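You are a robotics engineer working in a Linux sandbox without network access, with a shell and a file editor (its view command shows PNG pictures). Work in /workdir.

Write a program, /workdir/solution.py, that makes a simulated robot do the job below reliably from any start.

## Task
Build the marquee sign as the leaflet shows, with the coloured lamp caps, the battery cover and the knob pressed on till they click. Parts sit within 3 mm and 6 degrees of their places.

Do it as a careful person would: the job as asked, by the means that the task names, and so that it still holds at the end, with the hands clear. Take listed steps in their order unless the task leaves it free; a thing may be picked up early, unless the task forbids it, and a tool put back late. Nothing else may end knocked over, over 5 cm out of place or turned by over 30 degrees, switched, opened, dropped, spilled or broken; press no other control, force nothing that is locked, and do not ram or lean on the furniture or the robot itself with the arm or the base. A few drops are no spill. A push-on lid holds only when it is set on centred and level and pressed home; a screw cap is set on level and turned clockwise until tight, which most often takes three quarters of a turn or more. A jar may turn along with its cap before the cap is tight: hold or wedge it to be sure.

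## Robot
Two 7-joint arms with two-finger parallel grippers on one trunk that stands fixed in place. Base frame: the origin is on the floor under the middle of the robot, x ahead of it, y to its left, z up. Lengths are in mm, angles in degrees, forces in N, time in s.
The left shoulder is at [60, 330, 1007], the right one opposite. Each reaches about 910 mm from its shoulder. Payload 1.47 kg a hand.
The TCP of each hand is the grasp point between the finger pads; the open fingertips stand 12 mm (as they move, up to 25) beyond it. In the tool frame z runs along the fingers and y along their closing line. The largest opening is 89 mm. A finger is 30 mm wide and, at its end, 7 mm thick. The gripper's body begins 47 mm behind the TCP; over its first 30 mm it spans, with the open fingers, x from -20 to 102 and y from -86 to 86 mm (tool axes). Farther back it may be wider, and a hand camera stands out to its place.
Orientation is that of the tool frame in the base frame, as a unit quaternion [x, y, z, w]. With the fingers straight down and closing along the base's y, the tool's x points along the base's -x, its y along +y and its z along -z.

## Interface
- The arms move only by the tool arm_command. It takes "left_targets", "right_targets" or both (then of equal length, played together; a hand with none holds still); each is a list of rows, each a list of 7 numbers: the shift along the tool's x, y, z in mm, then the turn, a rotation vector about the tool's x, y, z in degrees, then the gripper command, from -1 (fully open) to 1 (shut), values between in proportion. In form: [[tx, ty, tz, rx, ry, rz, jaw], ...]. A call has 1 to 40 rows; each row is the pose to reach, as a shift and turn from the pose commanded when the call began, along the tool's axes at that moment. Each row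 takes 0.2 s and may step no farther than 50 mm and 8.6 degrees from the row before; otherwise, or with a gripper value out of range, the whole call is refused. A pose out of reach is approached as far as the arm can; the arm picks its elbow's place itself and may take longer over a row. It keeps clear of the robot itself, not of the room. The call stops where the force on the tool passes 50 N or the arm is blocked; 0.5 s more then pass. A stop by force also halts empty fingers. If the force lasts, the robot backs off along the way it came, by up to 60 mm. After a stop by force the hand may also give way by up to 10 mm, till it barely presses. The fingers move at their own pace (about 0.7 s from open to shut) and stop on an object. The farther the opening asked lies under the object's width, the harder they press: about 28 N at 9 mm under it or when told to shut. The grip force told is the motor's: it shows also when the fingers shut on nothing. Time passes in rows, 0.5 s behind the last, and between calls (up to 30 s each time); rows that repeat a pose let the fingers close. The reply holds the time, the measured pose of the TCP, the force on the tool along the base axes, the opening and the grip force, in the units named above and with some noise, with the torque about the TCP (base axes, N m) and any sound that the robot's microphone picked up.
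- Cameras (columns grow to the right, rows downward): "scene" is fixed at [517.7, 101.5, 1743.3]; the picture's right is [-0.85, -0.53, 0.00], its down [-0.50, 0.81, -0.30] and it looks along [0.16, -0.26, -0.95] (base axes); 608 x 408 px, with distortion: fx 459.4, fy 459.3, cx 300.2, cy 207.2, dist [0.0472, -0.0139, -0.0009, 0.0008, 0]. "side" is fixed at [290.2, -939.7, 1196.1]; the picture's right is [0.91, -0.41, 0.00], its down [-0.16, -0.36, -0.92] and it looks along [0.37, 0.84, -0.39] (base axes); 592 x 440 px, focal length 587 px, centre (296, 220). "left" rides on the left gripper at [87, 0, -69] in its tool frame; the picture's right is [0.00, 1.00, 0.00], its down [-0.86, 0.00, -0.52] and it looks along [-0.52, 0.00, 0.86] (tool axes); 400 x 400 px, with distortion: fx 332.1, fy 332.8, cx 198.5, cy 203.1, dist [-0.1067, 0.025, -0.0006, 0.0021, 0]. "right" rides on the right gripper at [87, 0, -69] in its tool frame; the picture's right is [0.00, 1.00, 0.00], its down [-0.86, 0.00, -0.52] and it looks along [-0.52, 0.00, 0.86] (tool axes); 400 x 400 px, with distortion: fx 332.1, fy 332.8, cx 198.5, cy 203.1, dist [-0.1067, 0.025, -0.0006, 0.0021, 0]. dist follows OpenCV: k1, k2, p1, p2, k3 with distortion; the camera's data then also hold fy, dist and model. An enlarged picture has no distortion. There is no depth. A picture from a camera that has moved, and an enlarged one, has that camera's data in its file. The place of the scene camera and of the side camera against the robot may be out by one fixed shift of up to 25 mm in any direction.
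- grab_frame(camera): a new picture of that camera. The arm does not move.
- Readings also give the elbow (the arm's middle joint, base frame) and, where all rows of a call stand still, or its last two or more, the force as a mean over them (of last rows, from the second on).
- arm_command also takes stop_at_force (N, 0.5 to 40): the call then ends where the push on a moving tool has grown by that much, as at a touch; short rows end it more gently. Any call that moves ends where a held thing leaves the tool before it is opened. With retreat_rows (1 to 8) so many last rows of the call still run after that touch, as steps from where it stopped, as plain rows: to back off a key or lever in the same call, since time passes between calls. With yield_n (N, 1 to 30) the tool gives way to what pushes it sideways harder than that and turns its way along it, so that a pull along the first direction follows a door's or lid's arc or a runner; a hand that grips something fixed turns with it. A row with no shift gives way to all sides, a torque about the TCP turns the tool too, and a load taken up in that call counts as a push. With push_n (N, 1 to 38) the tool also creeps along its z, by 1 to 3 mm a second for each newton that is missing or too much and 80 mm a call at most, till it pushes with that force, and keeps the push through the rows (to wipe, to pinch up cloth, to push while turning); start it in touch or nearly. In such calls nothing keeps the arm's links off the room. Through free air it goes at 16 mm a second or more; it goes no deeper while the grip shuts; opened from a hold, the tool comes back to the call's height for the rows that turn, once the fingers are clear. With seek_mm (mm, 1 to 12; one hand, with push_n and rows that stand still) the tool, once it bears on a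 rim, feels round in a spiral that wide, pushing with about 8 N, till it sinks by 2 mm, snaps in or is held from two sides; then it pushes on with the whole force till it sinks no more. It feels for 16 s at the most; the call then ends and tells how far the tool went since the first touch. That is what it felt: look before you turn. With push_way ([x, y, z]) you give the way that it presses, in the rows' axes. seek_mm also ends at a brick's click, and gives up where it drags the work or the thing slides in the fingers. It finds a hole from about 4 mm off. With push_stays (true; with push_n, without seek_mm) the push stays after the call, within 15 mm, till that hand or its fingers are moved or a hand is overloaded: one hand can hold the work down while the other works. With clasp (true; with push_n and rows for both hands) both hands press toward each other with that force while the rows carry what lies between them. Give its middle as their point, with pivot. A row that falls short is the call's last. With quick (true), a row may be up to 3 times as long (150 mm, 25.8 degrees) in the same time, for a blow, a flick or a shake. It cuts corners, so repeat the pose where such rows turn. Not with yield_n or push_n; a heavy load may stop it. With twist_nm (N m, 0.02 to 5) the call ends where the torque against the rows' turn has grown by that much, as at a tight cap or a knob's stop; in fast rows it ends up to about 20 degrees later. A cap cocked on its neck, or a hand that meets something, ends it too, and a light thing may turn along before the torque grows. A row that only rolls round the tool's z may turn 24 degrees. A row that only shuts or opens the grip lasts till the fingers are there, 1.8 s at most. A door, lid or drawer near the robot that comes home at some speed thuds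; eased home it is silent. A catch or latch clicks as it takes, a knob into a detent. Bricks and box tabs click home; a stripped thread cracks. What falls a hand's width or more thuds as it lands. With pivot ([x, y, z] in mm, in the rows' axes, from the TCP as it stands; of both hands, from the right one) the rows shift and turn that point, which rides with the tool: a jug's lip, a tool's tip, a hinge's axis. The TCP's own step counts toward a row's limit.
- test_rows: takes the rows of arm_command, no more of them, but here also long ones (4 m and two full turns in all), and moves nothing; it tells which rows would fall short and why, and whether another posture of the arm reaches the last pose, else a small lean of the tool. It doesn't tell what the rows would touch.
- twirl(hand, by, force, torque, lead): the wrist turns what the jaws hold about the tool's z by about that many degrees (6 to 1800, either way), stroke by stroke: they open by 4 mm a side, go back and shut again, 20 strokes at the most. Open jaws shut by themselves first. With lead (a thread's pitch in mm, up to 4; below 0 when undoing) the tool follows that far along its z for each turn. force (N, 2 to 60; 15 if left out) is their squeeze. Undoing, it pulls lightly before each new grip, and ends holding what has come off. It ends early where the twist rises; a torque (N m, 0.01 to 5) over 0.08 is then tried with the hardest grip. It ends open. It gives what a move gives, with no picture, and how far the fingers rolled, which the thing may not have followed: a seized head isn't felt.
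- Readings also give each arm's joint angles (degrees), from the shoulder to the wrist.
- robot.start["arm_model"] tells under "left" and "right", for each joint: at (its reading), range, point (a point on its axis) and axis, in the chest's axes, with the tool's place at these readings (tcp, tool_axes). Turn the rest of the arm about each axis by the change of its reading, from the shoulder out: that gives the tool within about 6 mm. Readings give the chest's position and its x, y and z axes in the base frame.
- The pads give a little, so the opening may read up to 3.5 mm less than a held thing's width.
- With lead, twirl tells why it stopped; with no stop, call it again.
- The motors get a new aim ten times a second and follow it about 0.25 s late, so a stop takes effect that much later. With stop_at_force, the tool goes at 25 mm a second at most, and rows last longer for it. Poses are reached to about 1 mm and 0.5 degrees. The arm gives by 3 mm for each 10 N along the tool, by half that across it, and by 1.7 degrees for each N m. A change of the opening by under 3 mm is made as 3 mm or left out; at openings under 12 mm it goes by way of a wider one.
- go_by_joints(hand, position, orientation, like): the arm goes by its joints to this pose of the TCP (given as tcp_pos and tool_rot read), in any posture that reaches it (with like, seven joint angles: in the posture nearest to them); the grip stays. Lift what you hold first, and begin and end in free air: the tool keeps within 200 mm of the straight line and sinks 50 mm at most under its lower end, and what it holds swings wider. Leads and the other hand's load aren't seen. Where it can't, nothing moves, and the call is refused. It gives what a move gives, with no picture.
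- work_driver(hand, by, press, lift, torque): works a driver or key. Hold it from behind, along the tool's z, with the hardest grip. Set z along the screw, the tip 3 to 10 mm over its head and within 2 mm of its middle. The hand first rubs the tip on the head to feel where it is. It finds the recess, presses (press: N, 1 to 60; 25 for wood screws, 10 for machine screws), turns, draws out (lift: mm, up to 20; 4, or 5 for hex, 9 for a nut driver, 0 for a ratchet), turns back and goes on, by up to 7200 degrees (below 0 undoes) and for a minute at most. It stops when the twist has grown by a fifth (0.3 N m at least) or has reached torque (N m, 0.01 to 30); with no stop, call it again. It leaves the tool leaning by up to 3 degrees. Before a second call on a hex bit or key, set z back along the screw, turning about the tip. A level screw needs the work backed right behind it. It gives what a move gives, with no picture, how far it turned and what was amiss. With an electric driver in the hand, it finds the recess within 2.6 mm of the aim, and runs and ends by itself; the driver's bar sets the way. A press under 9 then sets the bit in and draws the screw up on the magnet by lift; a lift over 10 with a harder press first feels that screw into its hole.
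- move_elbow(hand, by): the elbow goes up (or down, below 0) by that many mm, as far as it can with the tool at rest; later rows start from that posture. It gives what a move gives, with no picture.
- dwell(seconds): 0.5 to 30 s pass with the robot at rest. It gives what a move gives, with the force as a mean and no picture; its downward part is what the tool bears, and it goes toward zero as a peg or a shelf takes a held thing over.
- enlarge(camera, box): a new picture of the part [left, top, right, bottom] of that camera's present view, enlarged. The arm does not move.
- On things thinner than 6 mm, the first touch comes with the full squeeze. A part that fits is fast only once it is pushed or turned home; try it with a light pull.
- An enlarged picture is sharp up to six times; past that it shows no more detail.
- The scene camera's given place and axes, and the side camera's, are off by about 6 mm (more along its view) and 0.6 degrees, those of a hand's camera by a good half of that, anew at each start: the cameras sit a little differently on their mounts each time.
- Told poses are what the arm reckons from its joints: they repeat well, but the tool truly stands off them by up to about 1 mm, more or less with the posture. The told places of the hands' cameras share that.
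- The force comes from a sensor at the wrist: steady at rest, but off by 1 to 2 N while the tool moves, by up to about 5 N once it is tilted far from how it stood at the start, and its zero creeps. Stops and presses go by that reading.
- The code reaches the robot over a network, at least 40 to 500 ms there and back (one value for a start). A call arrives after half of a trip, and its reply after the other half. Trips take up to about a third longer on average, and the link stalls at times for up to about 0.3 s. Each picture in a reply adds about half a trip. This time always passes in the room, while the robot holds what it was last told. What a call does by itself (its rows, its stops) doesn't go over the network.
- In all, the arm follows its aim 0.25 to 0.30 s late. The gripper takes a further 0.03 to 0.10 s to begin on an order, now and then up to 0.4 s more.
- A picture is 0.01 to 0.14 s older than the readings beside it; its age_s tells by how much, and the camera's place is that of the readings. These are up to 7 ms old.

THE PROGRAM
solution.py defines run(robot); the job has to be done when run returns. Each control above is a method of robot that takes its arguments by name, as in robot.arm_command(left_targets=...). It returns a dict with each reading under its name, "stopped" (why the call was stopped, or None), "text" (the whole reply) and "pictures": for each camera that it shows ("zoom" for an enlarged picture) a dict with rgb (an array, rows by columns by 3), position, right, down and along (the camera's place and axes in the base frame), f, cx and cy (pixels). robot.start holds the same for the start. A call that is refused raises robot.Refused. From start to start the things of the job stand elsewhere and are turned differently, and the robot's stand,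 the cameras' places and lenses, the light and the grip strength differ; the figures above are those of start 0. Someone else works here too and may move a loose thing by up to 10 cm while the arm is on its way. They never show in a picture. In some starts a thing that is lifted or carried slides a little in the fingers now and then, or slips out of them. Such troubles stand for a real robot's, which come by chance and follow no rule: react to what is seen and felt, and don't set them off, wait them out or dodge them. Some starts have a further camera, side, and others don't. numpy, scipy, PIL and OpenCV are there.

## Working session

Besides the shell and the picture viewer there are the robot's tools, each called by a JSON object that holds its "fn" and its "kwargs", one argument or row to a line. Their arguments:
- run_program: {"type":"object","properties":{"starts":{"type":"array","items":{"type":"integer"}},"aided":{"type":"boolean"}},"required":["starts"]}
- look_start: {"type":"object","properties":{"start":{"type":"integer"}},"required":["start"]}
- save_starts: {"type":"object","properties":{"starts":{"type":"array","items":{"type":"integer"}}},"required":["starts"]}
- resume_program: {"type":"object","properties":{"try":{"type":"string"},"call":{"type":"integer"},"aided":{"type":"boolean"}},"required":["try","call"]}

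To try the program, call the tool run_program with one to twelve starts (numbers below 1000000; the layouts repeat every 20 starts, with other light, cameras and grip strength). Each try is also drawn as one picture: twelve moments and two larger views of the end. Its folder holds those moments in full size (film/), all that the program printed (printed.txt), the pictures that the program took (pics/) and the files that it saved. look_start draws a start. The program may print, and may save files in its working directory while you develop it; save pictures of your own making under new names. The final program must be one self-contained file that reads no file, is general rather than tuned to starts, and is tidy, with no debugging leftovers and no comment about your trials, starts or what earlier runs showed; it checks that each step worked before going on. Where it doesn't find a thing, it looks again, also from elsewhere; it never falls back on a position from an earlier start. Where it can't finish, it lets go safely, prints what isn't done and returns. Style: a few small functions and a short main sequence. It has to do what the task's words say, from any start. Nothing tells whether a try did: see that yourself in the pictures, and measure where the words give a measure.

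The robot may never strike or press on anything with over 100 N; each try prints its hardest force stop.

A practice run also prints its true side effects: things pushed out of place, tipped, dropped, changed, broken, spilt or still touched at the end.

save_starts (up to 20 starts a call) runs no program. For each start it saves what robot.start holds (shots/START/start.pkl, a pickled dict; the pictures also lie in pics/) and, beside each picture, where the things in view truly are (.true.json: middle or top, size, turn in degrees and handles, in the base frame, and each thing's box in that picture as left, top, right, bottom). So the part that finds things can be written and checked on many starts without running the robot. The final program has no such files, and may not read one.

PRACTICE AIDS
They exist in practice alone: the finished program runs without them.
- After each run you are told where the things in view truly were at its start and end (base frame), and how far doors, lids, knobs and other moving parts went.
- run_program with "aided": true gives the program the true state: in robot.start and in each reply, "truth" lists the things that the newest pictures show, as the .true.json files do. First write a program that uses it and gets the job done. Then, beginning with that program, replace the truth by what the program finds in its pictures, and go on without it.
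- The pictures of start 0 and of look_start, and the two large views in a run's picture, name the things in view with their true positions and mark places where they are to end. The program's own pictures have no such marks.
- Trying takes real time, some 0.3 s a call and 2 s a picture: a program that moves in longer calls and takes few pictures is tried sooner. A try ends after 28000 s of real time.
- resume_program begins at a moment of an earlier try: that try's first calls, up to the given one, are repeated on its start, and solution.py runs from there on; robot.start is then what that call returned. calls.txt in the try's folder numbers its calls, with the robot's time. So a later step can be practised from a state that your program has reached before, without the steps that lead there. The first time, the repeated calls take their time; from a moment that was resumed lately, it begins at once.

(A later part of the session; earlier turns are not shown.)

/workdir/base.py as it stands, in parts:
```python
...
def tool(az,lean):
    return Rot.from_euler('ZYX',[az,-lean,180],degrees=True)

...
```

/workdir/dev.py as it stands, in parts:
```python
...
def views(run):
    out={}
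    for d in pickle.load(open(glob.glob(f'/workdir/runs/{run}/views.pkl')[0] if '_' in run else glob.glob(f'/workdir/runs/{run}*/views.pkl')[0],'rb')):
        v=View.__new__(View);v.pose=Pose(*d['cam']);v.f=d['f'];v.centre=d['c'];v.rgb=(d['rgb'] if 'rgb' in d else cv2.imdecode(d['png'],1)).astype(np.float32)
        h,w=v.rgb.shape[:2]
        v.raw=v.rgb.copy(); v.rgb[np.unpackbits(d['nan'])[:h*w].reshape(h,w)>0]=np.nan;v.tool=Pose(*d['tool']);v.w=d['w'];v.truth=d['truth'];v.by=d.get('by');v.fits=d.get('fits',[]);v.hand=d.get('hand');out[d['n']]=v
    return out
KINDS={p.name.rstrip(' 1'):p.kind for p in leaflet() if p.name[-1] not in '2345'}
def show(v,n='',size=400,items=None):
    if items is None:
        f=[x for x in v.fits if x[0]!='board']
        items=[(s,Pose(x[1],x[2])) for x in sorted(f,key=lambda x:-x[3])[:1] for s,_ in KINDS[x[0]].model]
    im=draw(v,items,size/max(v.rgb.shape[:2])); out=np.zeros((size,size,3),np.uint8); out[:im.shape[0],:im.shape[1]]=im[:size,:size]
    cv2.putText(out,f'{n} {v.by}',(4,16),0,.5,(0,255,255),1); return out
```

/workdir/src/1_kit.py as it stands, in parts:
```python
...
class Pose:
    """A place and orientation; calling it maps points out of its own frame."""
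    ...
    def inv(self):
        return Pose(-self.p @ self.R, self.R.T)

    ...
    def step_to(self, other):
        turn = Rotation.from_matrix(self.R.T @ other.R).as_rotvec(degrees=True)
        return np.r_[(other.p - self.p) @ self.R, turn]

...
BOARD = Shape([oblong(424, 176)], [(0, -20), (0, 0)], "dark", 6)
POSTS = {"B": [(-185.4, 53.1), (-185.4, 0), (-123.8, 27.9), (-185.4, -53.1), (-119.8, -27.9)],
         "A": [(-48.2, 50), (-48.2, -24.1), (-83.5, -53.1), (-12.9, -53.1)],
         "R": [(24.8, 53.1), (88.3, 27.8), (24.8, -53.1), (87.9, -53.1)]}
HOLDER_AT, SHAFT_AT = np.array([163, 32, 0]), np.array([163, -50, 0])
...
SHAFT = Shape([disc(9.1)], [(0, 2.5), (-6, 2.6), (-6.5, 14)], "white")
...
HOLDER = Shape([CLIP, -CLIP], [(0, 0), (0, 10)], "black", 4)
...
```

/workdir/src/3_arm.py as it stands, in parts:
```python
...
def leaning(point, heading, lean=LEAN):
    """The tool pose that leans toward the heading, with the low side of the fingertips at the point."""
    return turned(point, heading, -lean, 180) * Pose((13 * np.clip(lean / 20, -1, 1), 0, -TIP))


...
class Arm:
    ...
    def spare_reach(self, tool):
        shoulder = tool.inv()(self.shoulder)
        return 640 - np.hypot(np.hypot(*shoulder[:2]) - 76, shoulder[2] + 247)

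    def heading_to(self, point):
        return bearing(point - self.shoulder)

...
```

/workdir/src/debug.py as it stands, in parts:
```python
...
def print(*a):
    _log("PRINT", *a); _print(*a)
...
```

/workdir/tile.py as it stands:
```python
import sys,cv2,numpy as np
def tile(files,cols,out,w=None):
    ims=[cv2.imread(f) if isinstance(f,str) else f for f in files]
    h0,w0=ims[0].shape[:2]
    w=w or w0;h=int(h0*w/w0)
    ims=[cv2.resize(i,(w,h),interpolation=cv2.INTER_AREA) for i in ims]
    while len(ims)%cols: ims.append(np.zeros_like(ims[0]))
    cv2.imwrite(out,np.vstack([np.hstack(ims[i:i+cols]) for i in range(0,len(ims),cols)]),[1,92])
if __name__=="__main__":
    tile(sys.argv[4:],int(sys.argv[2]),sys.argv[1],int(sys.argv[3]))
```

View /workdir/v/a.jpg

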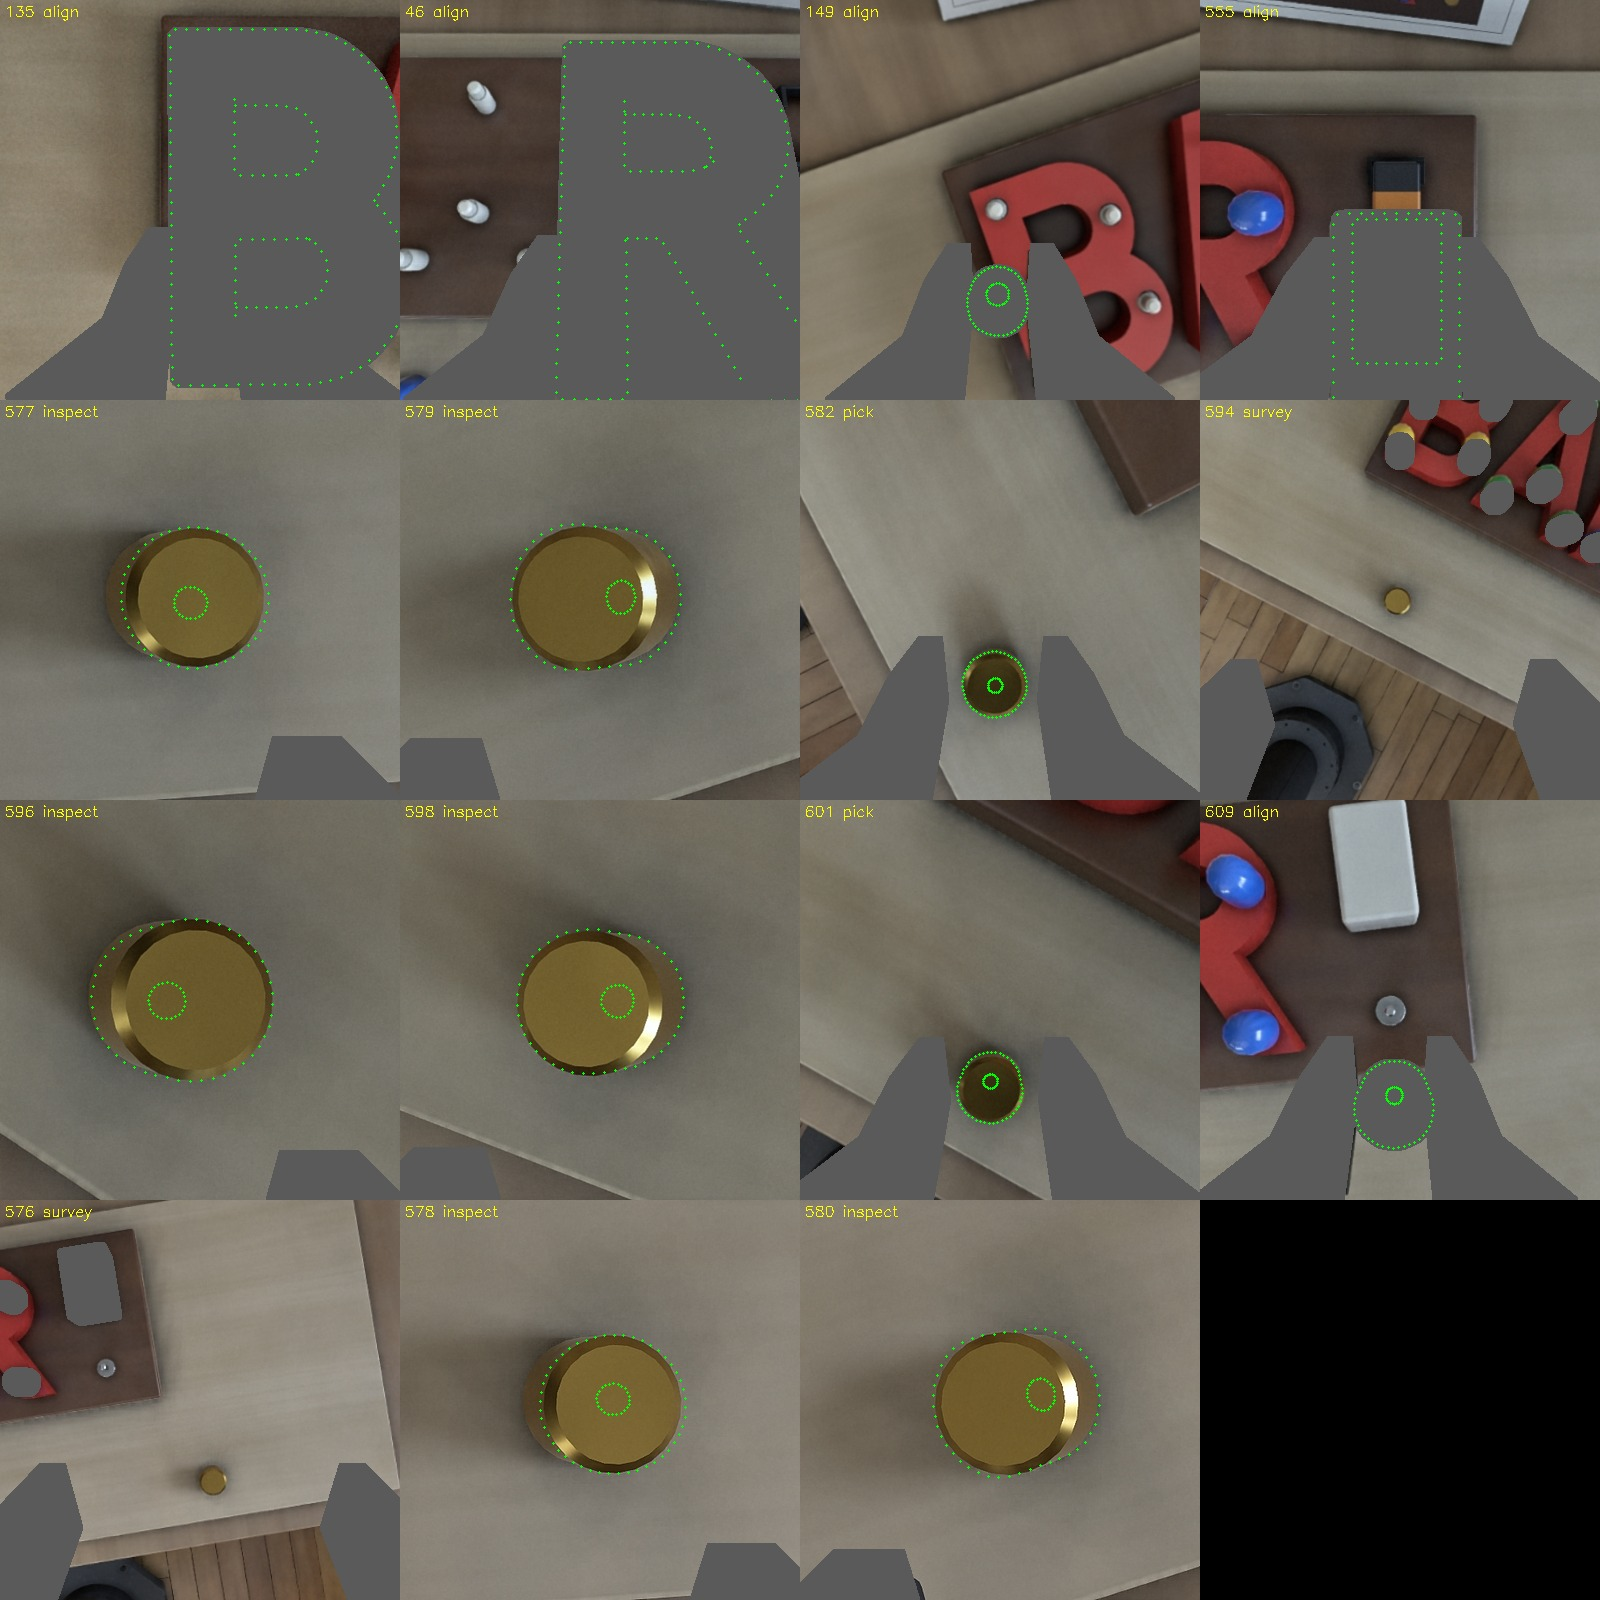

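```bash
cd /workdir; cat > wig.py <<'EOF'
import sys,glob,re
for f in sorted(sum((glob.glob(f'runs/{a}*/log.txt') for a in sys.argv[1:]),[])):
    n=0;out=[];last=0
    for l in open(f):
        n+='touch set_down' in l
        if ' DONE ' in l:
            t=int(re.match(r'\[\d+ (\d+)s',l)[1]); w=l.split(' DONE ')[1].split()
            out.append(f"{w[-1] if w[0]=='letter' else w[0][0]+w[-1][0]}:{n}"); n=0;last=t
    print(f[5:-8],last,' '.join(out))
EOF
python3 wig.py 012; grep "touch\|feel" runs/012_start7/log.txt | head -22 | cut -c1-120; grep -h "feel -\?[0-9]" runs/012_start{4,6,9,10}/log.txt | awk '{printf "%s ",$4}'; echo; grep -h heard runs/012_start{4,9}/log.txt | cut -c1-120 | head -40
```

```text
012_start10 1022 R:1 A:1 B:4 y1:1 y2:1 y3:1 y4:2 y5:2 g1:1 g2:1 g3:1 g4:1 b1:1 b2:1 b3:1 b4:1 bp:1 bc:5 kk:3
012_start4 828 R:1 A:1 B:2 y1:1 y2:1 y3:1 y4:1 y5:1 g1:1 g2:1 g3:1 g4:1 b1:1 b2:1 b3:1 b4:2 bp:1 bc:2 kk:2
012_start6 1009 R:1 A:1 B:1 y1:2 y2:2 y3:2 y4:1 y5:1 g1:1 g2:2 g3:1 g4:1 b1:1 b2:1 b3:1 b4:2 bp:4 bc:3 kk:7
012_start7 233 R:1 A:2
012_start8 110 R:1
012_start9 1025 R:5 A:1 B:2 y1:1 y2:1 y3:1 y4:1 y5:1 g1:1 g2:1 g3:1 g4:2 b1:1 b2:1 b3:1 b4:1 bp:2 bc:2 kk:5
[10 27s]    touch feel [763.3, -166.5, 795.6] above aim 9.2 [-1.4, 0.5, 0.6] 0.0
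[10 27s]    feel -2.8
[51 106s]    touch set_down [723.5, -203.1, 798.0] above aim 4.7 [-1.3, 1.1, -0.5] 24.1
[57 117s]    touch feel [764.8, -235.3, 811.6] above aim 15.0 [-0.9, 0.5, 0.5] 0.0
[57 117s]    feel 0.0
[77 156s]    touch set_down [702.7, -93.8, 798.2] above aim 3.6 [-0.2, 0.0, 0.1] 24.1
[85 169s]   !! feel the arm does not get there
[113 222s]    touch set_down [703.6, -92.8, 801.3] above aim 6.5 [-0.2, 1.0, -0.3] 24.4
[119 233s]    touch feel [766.4, -150.1, 811.5] above aim 14.9 [-1.2, 0.2, 1.0] 0.0
[119 233s]    feel -0.1
[138 269s]    touch set_down [728.0, 7.3, 817.2] above aim 20.5 [-0.1, -0.1, 0.5] 24.1
[141 275s]    touch set_down [727.8, 7.7, 816.9] above aim 20.2 [-0.2, -0.7, 0.7] 24.1
[144 281s]    touch set_down [728.3, 7.6, 816.9] above aim 20.2 [0.3, -0.3, 0.9] 24.1
[147 288s]    touch set_down [728.0, 7.0, 806.8] above aim 10.1 [2.3, -3.2, -1.9] 24.1
[152 298s]    touch feel [761.5, -26.3, 808.7] above aim 12.1 [-0.2, 0.2, 0.6] 0.0
[152 298s]    feel -2.9
[158 308s]    touch feel [761.6, -27.1, 808.7] above aim 12.1 [-0.3, -0.1, 0.6] 0.0
[158 308s]    feel -2.9
[174 339s]    touch feel [761.7, -26.5, 808.5] above aim 11.9 [-0.1, 0.0, 0.5] 0.0
[174 339s]    feel -3.1
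[181 351s]    touch feel [762.1, -26.4, 808.7] above aim 12.1 [0.1, 0.2, 0.9] 0.0
[181 351s]    feel -2.9
-0.9 -0.2 0.0 0.4 1.6 1.7 1.8 1.6 1.7 1.1 1.2 1.0 1.2 1.1 1.1 1.1 1.2 0.4 2.2 2.2 -1.3 0.0 -0.2 0.0 1.3 1.1 1.2 1.1 1.2 1.1 1.3 1.3 1.1 1.2 0.9 1.1 1.1 0.1 2.3 2.0 -3.8 -0.1 -0.2 -0.6 0.6 1.1 0.6 0.8 0.9 1.3 1.2 1.2 1.4 1.2 1.3 1.4 1.4 0.4 2.5 2.3 -3.8 -0.4 -0.1 0.3 1.6 1.7 1.8 1.8 1.8 1.3 1.2 0.9 1.5 1.1 1.1 1.2 1.3 0.3 2.3 2.6 
[172 262s]    heard snap [-1.8, 1.7, 16.9]
[197 293s]    heard snap [-1.8, 1.5, 12.9]
[223 325s]    heard snap [-1.8, 1.9, 16.6]
[250 358s]    heard snap [-3.1, 1.8, 26.6]
[278 395s]    heard snap [-1.0, 2.3, 18.7]
[308 437s]    heard snap [-1.4, -1.0, 4.5]
[336 473s]    heard snap [-3.6, -1.9, 22.6]
[362 505s]    heard snap [-3.1, -2.3, 23.5]
[389 539s]    heard snap [-3.6, -1.6, 24.1]
[415 572s]    heard snap [-4.3, -1.4, 20.9]
[443 605s]    heard snap [-3.2, -0.1, 21.7]
[473 639s]    heard snap [-2.9, -0.8, 24.0]
[507 680s]    heard snap [-5.3, -0.1, 25.0]
[572 760s]    heard snap [-4.5, -0.3, 22.5]
[621 827s]    heard snap [-4.8, -0.2, 17.7]
[202 376s]    heard snap [-3.1, 0.7, 23.8]
[228 415s]    heard snap [-1.2, 0.1, 18.8]
[255 454s]    heard snap [-3.2, 1.2, 24.0]
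[284 497s]    heard snap [-2.6, 2.4, 27.6]
[313 540s]    heard snap [-1.2, 1.5, 18.8]
[342 583s]    heard snap [-4.3, -1.5, 26.7]
[368 620s]    heard snap [-3.4, -1.6, 22.4]
[394 657s]    heard snap [-0.9, -1.5, 21.4]
[424 704s]    heard snap [-1.9, -1.4, 29.9]
[451 741s]    heard snap [-3.9, -1.2, 20.4]
[477 779s]    heard snap [-2.5, -1.2, 21.3]
[507 820s]    heard snap [-2.9, -1.2, 24.0]
[535 864s]    heard snap [-1.9, -0.9, 23.5]
[591 952s]    heard snap [-3.7, -0.7, 27.9]
[636 1024s]    heard snap [-4.7, -0.4, 24.9]
```

```bash
cd /workdir; cat > t9.py <<'EOF'
from dev import *
import tile
ims=[]
for s in (4,6,9,10):
    V=views(f'012_start{s}'); seen=set()
    for n,v in V.items():
        if v.by=='align' and v.fits[0][0] in('knob','battery cover','battery pack') and v.fits[0][0] not in seen:
            seen.add(v.fits[0][0]); v.rgb=np.clip(v.raw*1.4,0,255)
            b=Pose(*v.fits[-1][1:3]); k=KINDS[v.fits[0][0]]
            it=[(s_,Pose(*v.fits[0][1:3])) for s_,_ in k.model if not isinstance(s_,Hole)]+[(SHAFT,b*Pose(SHAFT_AT)),(BOARD,b)]+[(HOLDER,b*Pose(HOLDER_AT))]*(v.fits[0][0]=='battery pack')+[(KINDS['blue cap'].shape,b*Pose((x,y,16.5))) for x,y in POSTS['R']]
            ims.append(show(v,n,560,it))
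tile.tile(ims[3:9],3,'v/a.jpg')
EOF
python3 t9.py; for s in 4 6 9 10; do sed -n '/DONE blue cap 4/,$p' runs/012_start$s/log.txt | grep "fit align\|set_down\|DONE" | cut -c1-125; echo; done
```

```text
[508 681s] DONE blue cap 4
[523 700s]    fit align battery pack [759.8, -343.2, 835.0] yaw 89.9 tilt 0.1 ag 0.90 ev 76 d [0.3, -0.1, 0.0] [('battery pa'
[523 700s]    fit align board [761.9, -179.8, 763.5] yaw -89.8 tilt 0.0 ag 0.78 ev 86 d [-0.0, 0.1, 0.0] 
[530 708s]    touch set_down [792.6, -342.4, 795.5] above aim 5.7 [-1.1, -0.1, 1.6] 26.4
[535 716s] DONE battery pack
[554 736s]    fit align battery cover [761.0, -345.5, 833.0] yaw 89.9 tilt 0.1 ag 0.51 ev 1 d [1.1, -0.6, 0.0] []
[554 736s]    fit align board [762.2, -179.4, 763.5] yaw -90.2 tilt 0.0 ag 0.82 ev 57 d [0.3, 0.4, 0.0] 
[561 744s]    touch set_down [792.1, -342.1, 804.8] above aim 15.0 [-0.3, -0.4, 1.8] 42.0
[564 750s]    touch set_down [792.4, -342.6, 795.3] above aim 5.5 [-0.2, -0.1, 2.3] 42.0
[573 761s] DONE battery cover
[608 809s]    fit align knob [677.0, -343.7, 833.1] yaw -0.2 tilt 0.4 ag 0.46 ev -4 d [0.3, -0.6, 0.0] []
[608 809s]    fit align board [761.7, -180.0, 763.5] yaw -90.0 tilt 0.0 ag 0.87 ev 147 d [-0.5, -0.5, 0.0] 
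[611 813s]    touch set_down [709.5, -342.7, 809.0] above aim 14.7 [-0.1, -0.2, 1.1] 27.6
[614 819s]    touch set_down [709.6, -343.1, 799.5] above aim 5.2 [-0.5, -0.1, 2.1] 27.6
[622 828s] DONE knob

[508 781s] DONE blue cap 4
[522 799s]    fit align battery pack [759.9, -342.8, 833.2] yaw 90.1 tilt 0.3 ag 0.95 ev 86 d [0.2, 1.4, 0.0] [('battery pa',
[522 799s]    fit align board [761.6, -179.8, 763.5] yaw -89.8 tilt 0.0 ag 0.86 ev 109 d [-0.5, 0.0, 0.0] 
[526 805s]    touch set_down [792.9, -344.4, 805.2] above aim 15.2 [0.7, 0.6, 1.3] 26.4
[529 811s]    touch set_down [793.0, -344.2, 805.1] above aim 15.1 [0.5, 0.8, 1.4] 26.4
[532 817s]    touch set_down [792.2, -343.9, 805.2] above aim 15.2 [0.5, 0.8, 1.5] 26.4
[535 823s]    touch set_down [791.8, -343.3, 795.1] above aim 5.1 [0.8, 2.5, 0.8] 26.4
[540 831s] DONE battery pack
[555 852s]    fit align battery cover [760.0, -343.6, 832.1] yaw 90.3 tilt 0.2 ag 0.64 ev 11 d [1.0, -0.1, 0.0] []
[555 852s]    fit align board [759.1, -180.8, 763.5] yaw -88.1 tilt 0.0 ag 0.71 ev 37 d [-2.5, -1.0, 0.0] 
[560 860s]    touch set_down [793.9, -342.6, 805.4] above aim 15.0 [0.7, 0.8, 1.3] 42.0
[563 866s]    touch set_down [794.3, -342.4, 805.4] above aim 15.0 [0.5, 0.6, 1.4] 42.0
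[566 873s]    touch set_down [793.3, -342.6, 795.6] above aim 5.2 [-0.3, 0.6, 1.2] 42.0
[574 884s] DONE battery cover
[609 943s]    fit align knob [679.7, -342.3, 834.1] yaw -27.8 tilt 0.2 ag 0.56 ev 6 d [-0.8, -1.4, 0.0] []
[609 943s]    fit align board [761.3, -179.3, 763.5] yaw -89.6 tilt 0.0 ag 0.86 ev 144 d [2.2, 1.5, 0.0] 
[612 947s]    touch set_down [712.0, -341.0, 810.2] above aim 16.1 [0.8, 0.6, 0.9] 27.5
[615 954s]    touch set_down [712.2, -340.9, 810.3] above aim 16.2 [0.7, 0.7, 0.5] 27.5
[618 961s]    touch set_down [711.6, -340.9, 809.9] above aim 15.8 [0.5, 0.8, 1.7] 27.5
[621 966s]    touch set_down [711.9, -340.9, 809.9] above aim 15.8 [0.5, 0.8, 1.1] 27.5
[624 972s]    touch set_down [711.9, -341.9, 805.3] above aim 11.2 [0.3, -0.4, -0.2] 27.5
[629 979s]    fit align knob [678.0, -342.8, 833.3] yaw -19.5 tilt 0.2 ag 0.52 ev 2 d [0.5, 1.3, 0.0] []
[629 979s]    fit align board [761.7, -179.2, 763.5] yaw -89.4 tilt 0.0 ag 0.86 ev 143 d [0.4, 0.1, -0.0] 
[636 989s]    touch set_down [711.5, -342.6, 808.4] above aim 14.3 [0.2, 0.9, 0.3] 27.5
[639 995s]    touch set_down [711.5, -343.0, 799.3] above aim 5.2 [0.3, 0.9, 1.1] 27.5
[649 1009s] DONE knob

[536 865s] DONE blue cap 4
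[550 885s]    fit align battery pack [760.1, -341.6, 833.1] yaw 89.9 tilt 0.3 ag 0.86 ev 70 d [0.4, 1.3, 0.0] [('battery pa',
[550 885s]    fit align board [763.7, -179.2, 763.7] yaw -90.2 tilt 0.0 ag 0.80 ev 93 d [0.2, 0.4, 0.0] 
[553 890s]    touch set_down [793.4, -343.6, 805.6] above aim 14.8 [-0.1, -1.1, 1.3] 26.4
[556 897s]    touch set_down [793.0, -342.9, 796.0] above aim 5.2 [-0.3, -0.7, 1.2] 26.4
[561 905s] DONE battery pack
[576 927s]    fit align battery cover [761.2, -341.4, 832.7] yaw 89.9 tilt 0.1 ag 0.51 ev 1 d [0.5, 0.8, 0.0] []
[576 927s]    fit align board [763.6, -178.6, 763.7] yaw -90.5 tilt 0.0 ag 0.82 ev 57 d [-0.1, 0.6, -0.0] 
[579 933s]    touch set_down [792.7, -342.4, 801.9] above aim 11.4 [0.8, -0.6, 0.7] 42.0
[582 940s]    touch set_down [792.7, -342.6, 795.8] above aim 5.3 [1.3, -0.6, 1.3] 42.0
[592 954s] DONE battery cover
[612 983s]    fit align knob [677.0, -337.8, 833.0] yaw -10.6 tilt 0.2 ag 0.54 ev 4 d [-0.4, 2.1, 0.0] []
[612 983s]    fit align board [763.2, -179.4, 763.7] yaw -90.2 tilt 0.0 ag 0.84 ev 135 d [-0.4, -0.8, 0.0] 
[616 989s]    touch set_down [711.4, -343.9, 810.5] above aim 15.9 [0.6, -0.6, 1.1] 27.1
[619 994s]    touch set_down [711.5, -344.1, 810.6] above aim 16.0 [0.3, -0.8, 1.4] 27.1
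[622 1000s]    touch set_down [711.1, -344.3, 810.6] above aim 16.0 [0.2, -0.6, 1.4] 27.1
[625 1006s]    touch set_down [711.6, -343.8, 810.5] above aim 15.9 [0.4, -0.6, 1.3] 27.1
[628 1013s]    touch set_down [711.6, -343.3, 799.8] above aim 5.2 [0.0, -0.2, 1.4] 27.1
[637 1025s] DONE knob

[610 850s] DONE blue cap 4
[625 868s]    fit align battery pack [758.9, -343.4, 831.7] yaw 90.3 tilt 0.3 ag 0.93 ev 82 d [-0.2, -0.2, 0.0] [('battery pa
[625 868s]    fit align board [761.3, -179.8, 763.3] yaw -89.9 tilt 0.0 ag 0.74 ev 71 d [-0.1, -0.4, 0.0] 
[629 874s]    touch set_down [791.9, -342.3, 794.7] above aim 4.6 [-1.1, 0.2, -0.2] 26.5
[635 883s] DONE battery pack
[655 905s]    fit align battery cover [759.5, -342.3, 832.7] yaw 89.9 tilt 0.3 ag 0.49 ev -1 d [0.4, 1.5, 0.0] []
[655 905s]    fit align board [758.5, -179.8, 763.3] yaw -88.1 tilt 0.0 ag 0.75 ev 45 d [-2.8, -0.0, 0.0] 
[662 913s]    touch set_down [794.4, -343.3, 805.0] above aim 15.0 [-0.7, 0.1, 0.6] 41.9
[665 918s]    touch set_down [793.7, -343.3, 805.1] above aim 15.1 [-0.7, 0.1, 0.3] 41.9
[668 924s]    touch set_down [793.6, -343.2, 804.8] above aim 14.8 [-0.5, 0.2, 0.5] 41.9
[671 929s]    touch set_down [793.9, -343.1, 804.7] above aim 14.7 [-0.8, 0.4, 0.5] 41.9
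[674 935s]    touch set_down [794.0, -342.4, 795.0] above aim 5.0 [-1.2, 1.7, -0.3] 41.9
[683 946s] DONE battery cover
[715 993s]    fit align knob [678.1, -345.1, 831.6] yaw -8.2 tilt 0.3 ag 0.65 ev 14 d [-0.8, 0.3, 0.0] []
[715 993s]    fit align board [762.0, -179.0, 763.3] yaw -89.6 tilt 0.0 ag 0.84 ev 132 d [3.5, 0.8, 0.0] 
[718 997s]    touch set_down [712.0, -342.6, 809.4] above aim 15.4 [-1.2, 0.5, -0.1] 27.2
[721 1002s]    touch set_down [711.8, -342.6, 809.2] above aim 15.2 [-0.9, 0.5, -0.4] 27.2
[724 1008s]    touch set_down [711.5, -342.7, 799.2] above aim 5.2 [-1.3, 1.0, -0.2] 27.2
[736 1022s] DONE knob
```

View /workdir/v/a.jpg

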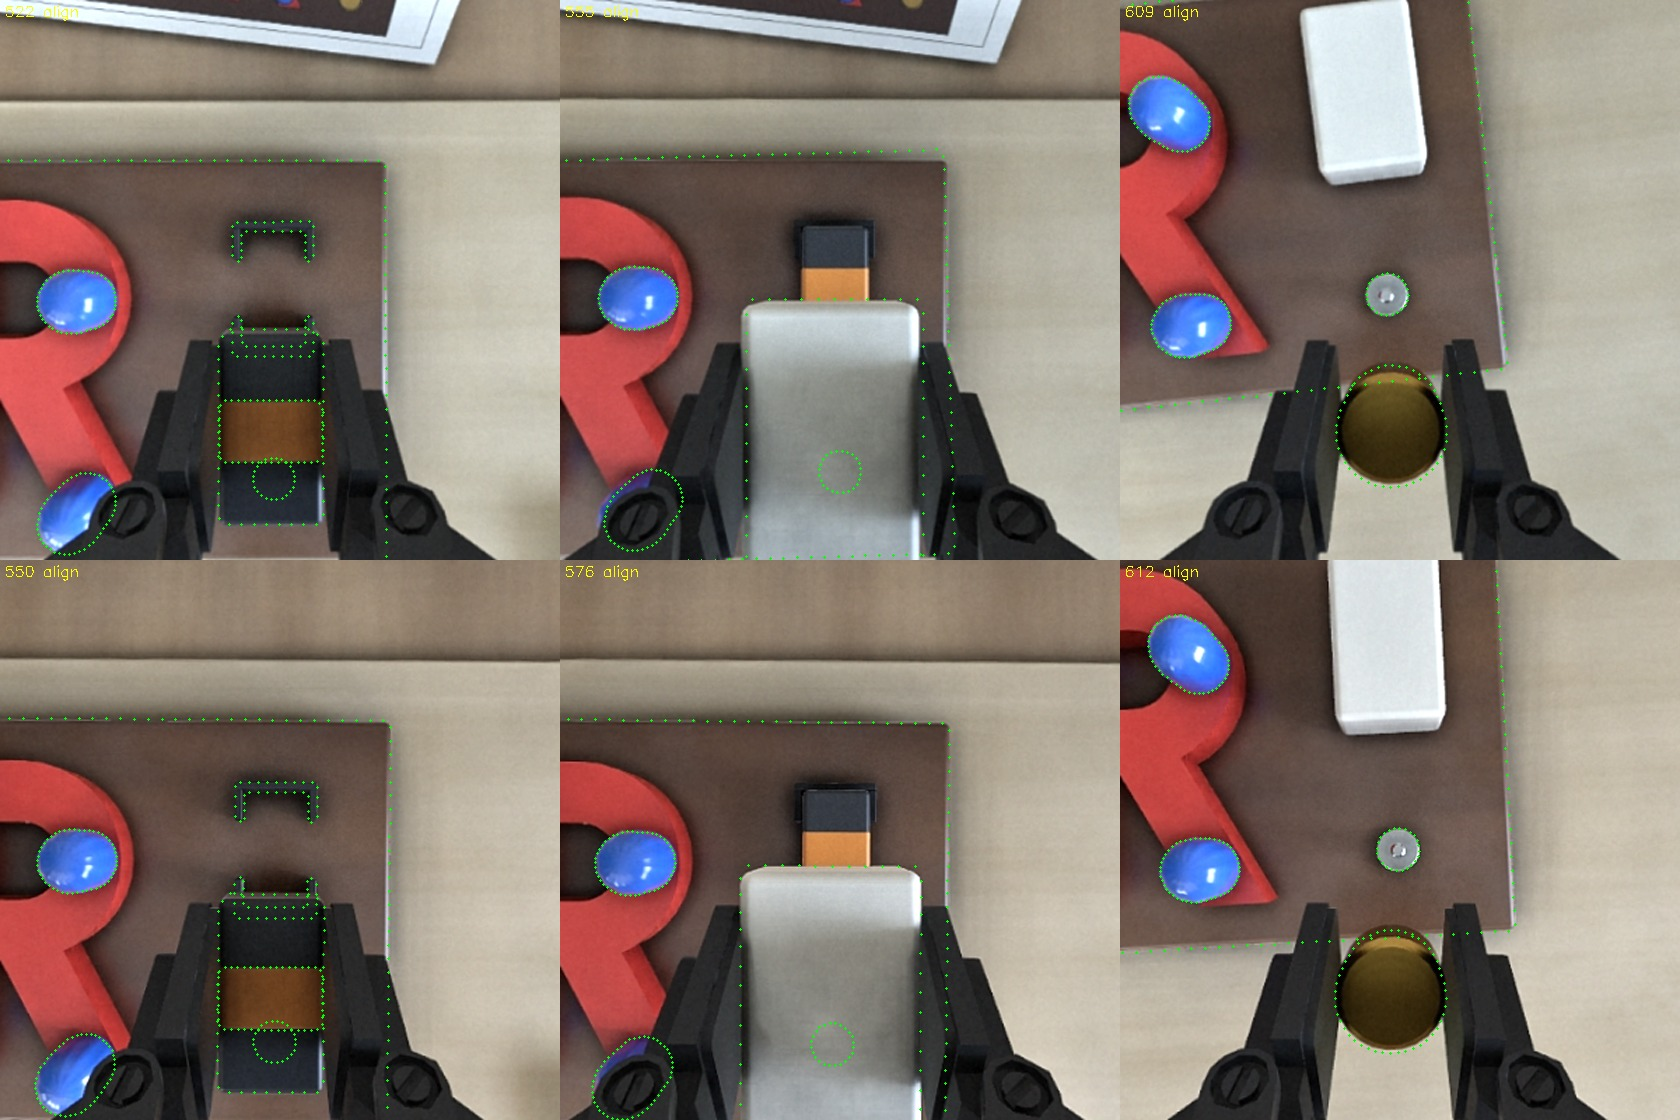

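```bash
cd /workdir; cat > t9.py <<'EOF'
from dev import *
for s in (4,6,9,10):
    V=views(f'012_start{s}')
    for by in ('inspect','pick','align'):
        d=np.array([Pose().step_to(v.tool.inv()*v.pose) for n,v in V.items() if v.by==by and v.hand=='right'])
        print(s,by,len(d),'std',d.std(0),'ptp',np.ptp(d,axis=0))
EOF
python3 t9.py; sed -n 519,523p runs/012_start6/calls.txt | cut -c1-300; ls runs/012_start6/pics | head -5; cat runs/012_start6/pics/$(ls runs/012_start6/pics | grep json | sed -n 12p) | head -c 900
```

```text
4 inspect 32 std [0.2  0.56 0.2  0.05 0.07 0.08] ptp [0.82 2.67 0.74 0.24 0.31 0.36]
4 pick 13 std [0.25 0.27 0.26 0.05 0.05 0.03] ptp [0.93 1.07 0.82 0.15 0.2  0.1 ]
4 align 12 std [0.2  0.51 0.27 0.05 0.05 0.05] ptp [0.66 2.06 0.98 0.18 0.19 0.16]
6 inspect 32 std [0.31 0.55 0.33 0.08 0.06 0.06] ptp [1.58 2.59 1.69 0.29 0.22 0.2 ]
6 pick 13 std [0.22 0.18 0.21 0.06 0.07 0.04] ptp [0.77 0.57 0.78 0.2  0.25 0.14]
6 align 13 std [0.26 0.73 0.25 0.08 0.07 0.07] ptp [0.91 2.77 0.92 0.27 0.24 0.24]
9 inspect 34 std [0.31 0.55 0.27 0.08 0.07 0.08] ptp [1.46 2.51 1.23 0.31 0.26 0.37]
9 pick 12 std [0.21 0.22 0.17 0.04 0.06 0.05] ptp [0.76 0.81 0.62 0.16 0.23 0.17]
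9 align 12 std [0.31 0.82 0.38 0.06 0.09 0.08] ptp [1.1  3.02 1.27 0.19 0.31 0.25]
10 inspect 42 std [0.24 0.62 0.31 0.06 0.05 0.07] ptp [1.27 3.25 1.71 0.32 0.25 0.4 ]
10 pick 13 std [0.17 0.18 0.17 0.06 0.05 0.03] ptp [0.65 0.66 0.57 0.25 0.14 0.09]
10 align 12 std [0.18 0.34 0.19 0.04 0.08 0.05] ptp [0.68 1.32 0.72 0.16 0.26 0.18]
519 795.6 s arm_command
520 797.1 s arm_command
521 798.9 s arm_command
522 799.1 s grab_frame
523 800.8 s arm_command
000_left.json
000_left.png
000_right.json
000_right.png
000_scene.json
{"position": [752.2, -52.1, 1096.9], "right": [-0.4823, -0.876, -0.0001], "down": [-0.876, 0.4823, 0.0033], "along": [-0.0029, 0.0017, -1.0], "f": 332.1, "cx": 198.5, "cy": 203.1, "fy": 332.8, "dist": [-0.1067, 0.025, -0.0006, 0.0021, 0], "model": "radial", "age_s": 0.016}
```

```bash
cd /workdir; cat shape_fit.py | head -40; cat > t9.py <<'EOF'
from dev import *
import tile
ims=[]
for s in (6,10):
    V=views(f'012_start{s}'); seen={}
    for n,v in V.items():
        if v.by=='inspect' and v.fits:
            nm=max(v.fits,key=lambda f:f[3])[0]
            if nm in('battery cover','battery pack'):
                ims.append(show(v,n,400,[]))
tile.tile(ims,4,'v/a.jpg')
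class A: shoulder=np.array([60,330,1007.])
for pad in (19,-19):
    p=np.array([765,-132-pad,780.]); print(pad,Arm.spare_reach(A,leaning(p,Arm.heading_to(A,p))))
EOF
python3 t9.py
```

```text
from dev import *
import sol
from scipy.optimize import minimize
def refine(make, x0, sets, steps=None, show=True):
    """make(x)->model; sets: list of (views, pose). Gauss-Newton by finite differences of robust cost."""
    def cost(x):
        model=make(x); c=0
        for views,pose in sets:
            f=fit(views,model,pose,FLAT,reach=2.5)
            o=np.concatenate([trace(v,s,f.pose*Pose(a),2)[:,6] for v in views for s,a in model])
            c+=np.mean(np.log1p((np.nan_to_num(o,nan=2)/0.25)**2))
        return c/len(sets)
    x0=np.array(x0,float); sim=np.vstack([x0,x0+np.diag(steps or [0.5]*len(x0))])
    r=minimize(cost,x0,method='Nelder-Mead',options=dict(initial_simplex=sim,maxfev=60*len(x0),xatol=.03,fatol=.003))
    print(cost(x0),'->',r.fun,r.x)
    for views,pose in sets:
        f=fit(views,make(r.x),pose,FREE); print('  ',f.pose.p,round(tilt(f.pose),1),round(f.agreement,2))
    return r.x
def pairs(runs,name):
    out=[]
    for r in runs:
        V=[v for v in views(r).values() if v.by=='inspect']
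        for a,b in zip(V[::2],V[1::2]):
            if a.fits and a.fits[-1][0]==name and a.fits[-1][3]>.6 and a.fits[-1][2][2,2]>.9999: out.append(([a,b],Pose(*a.fits[-1][1:3])))
    return out
19 -20.052338827395943
-19 0.7548114061473825
```

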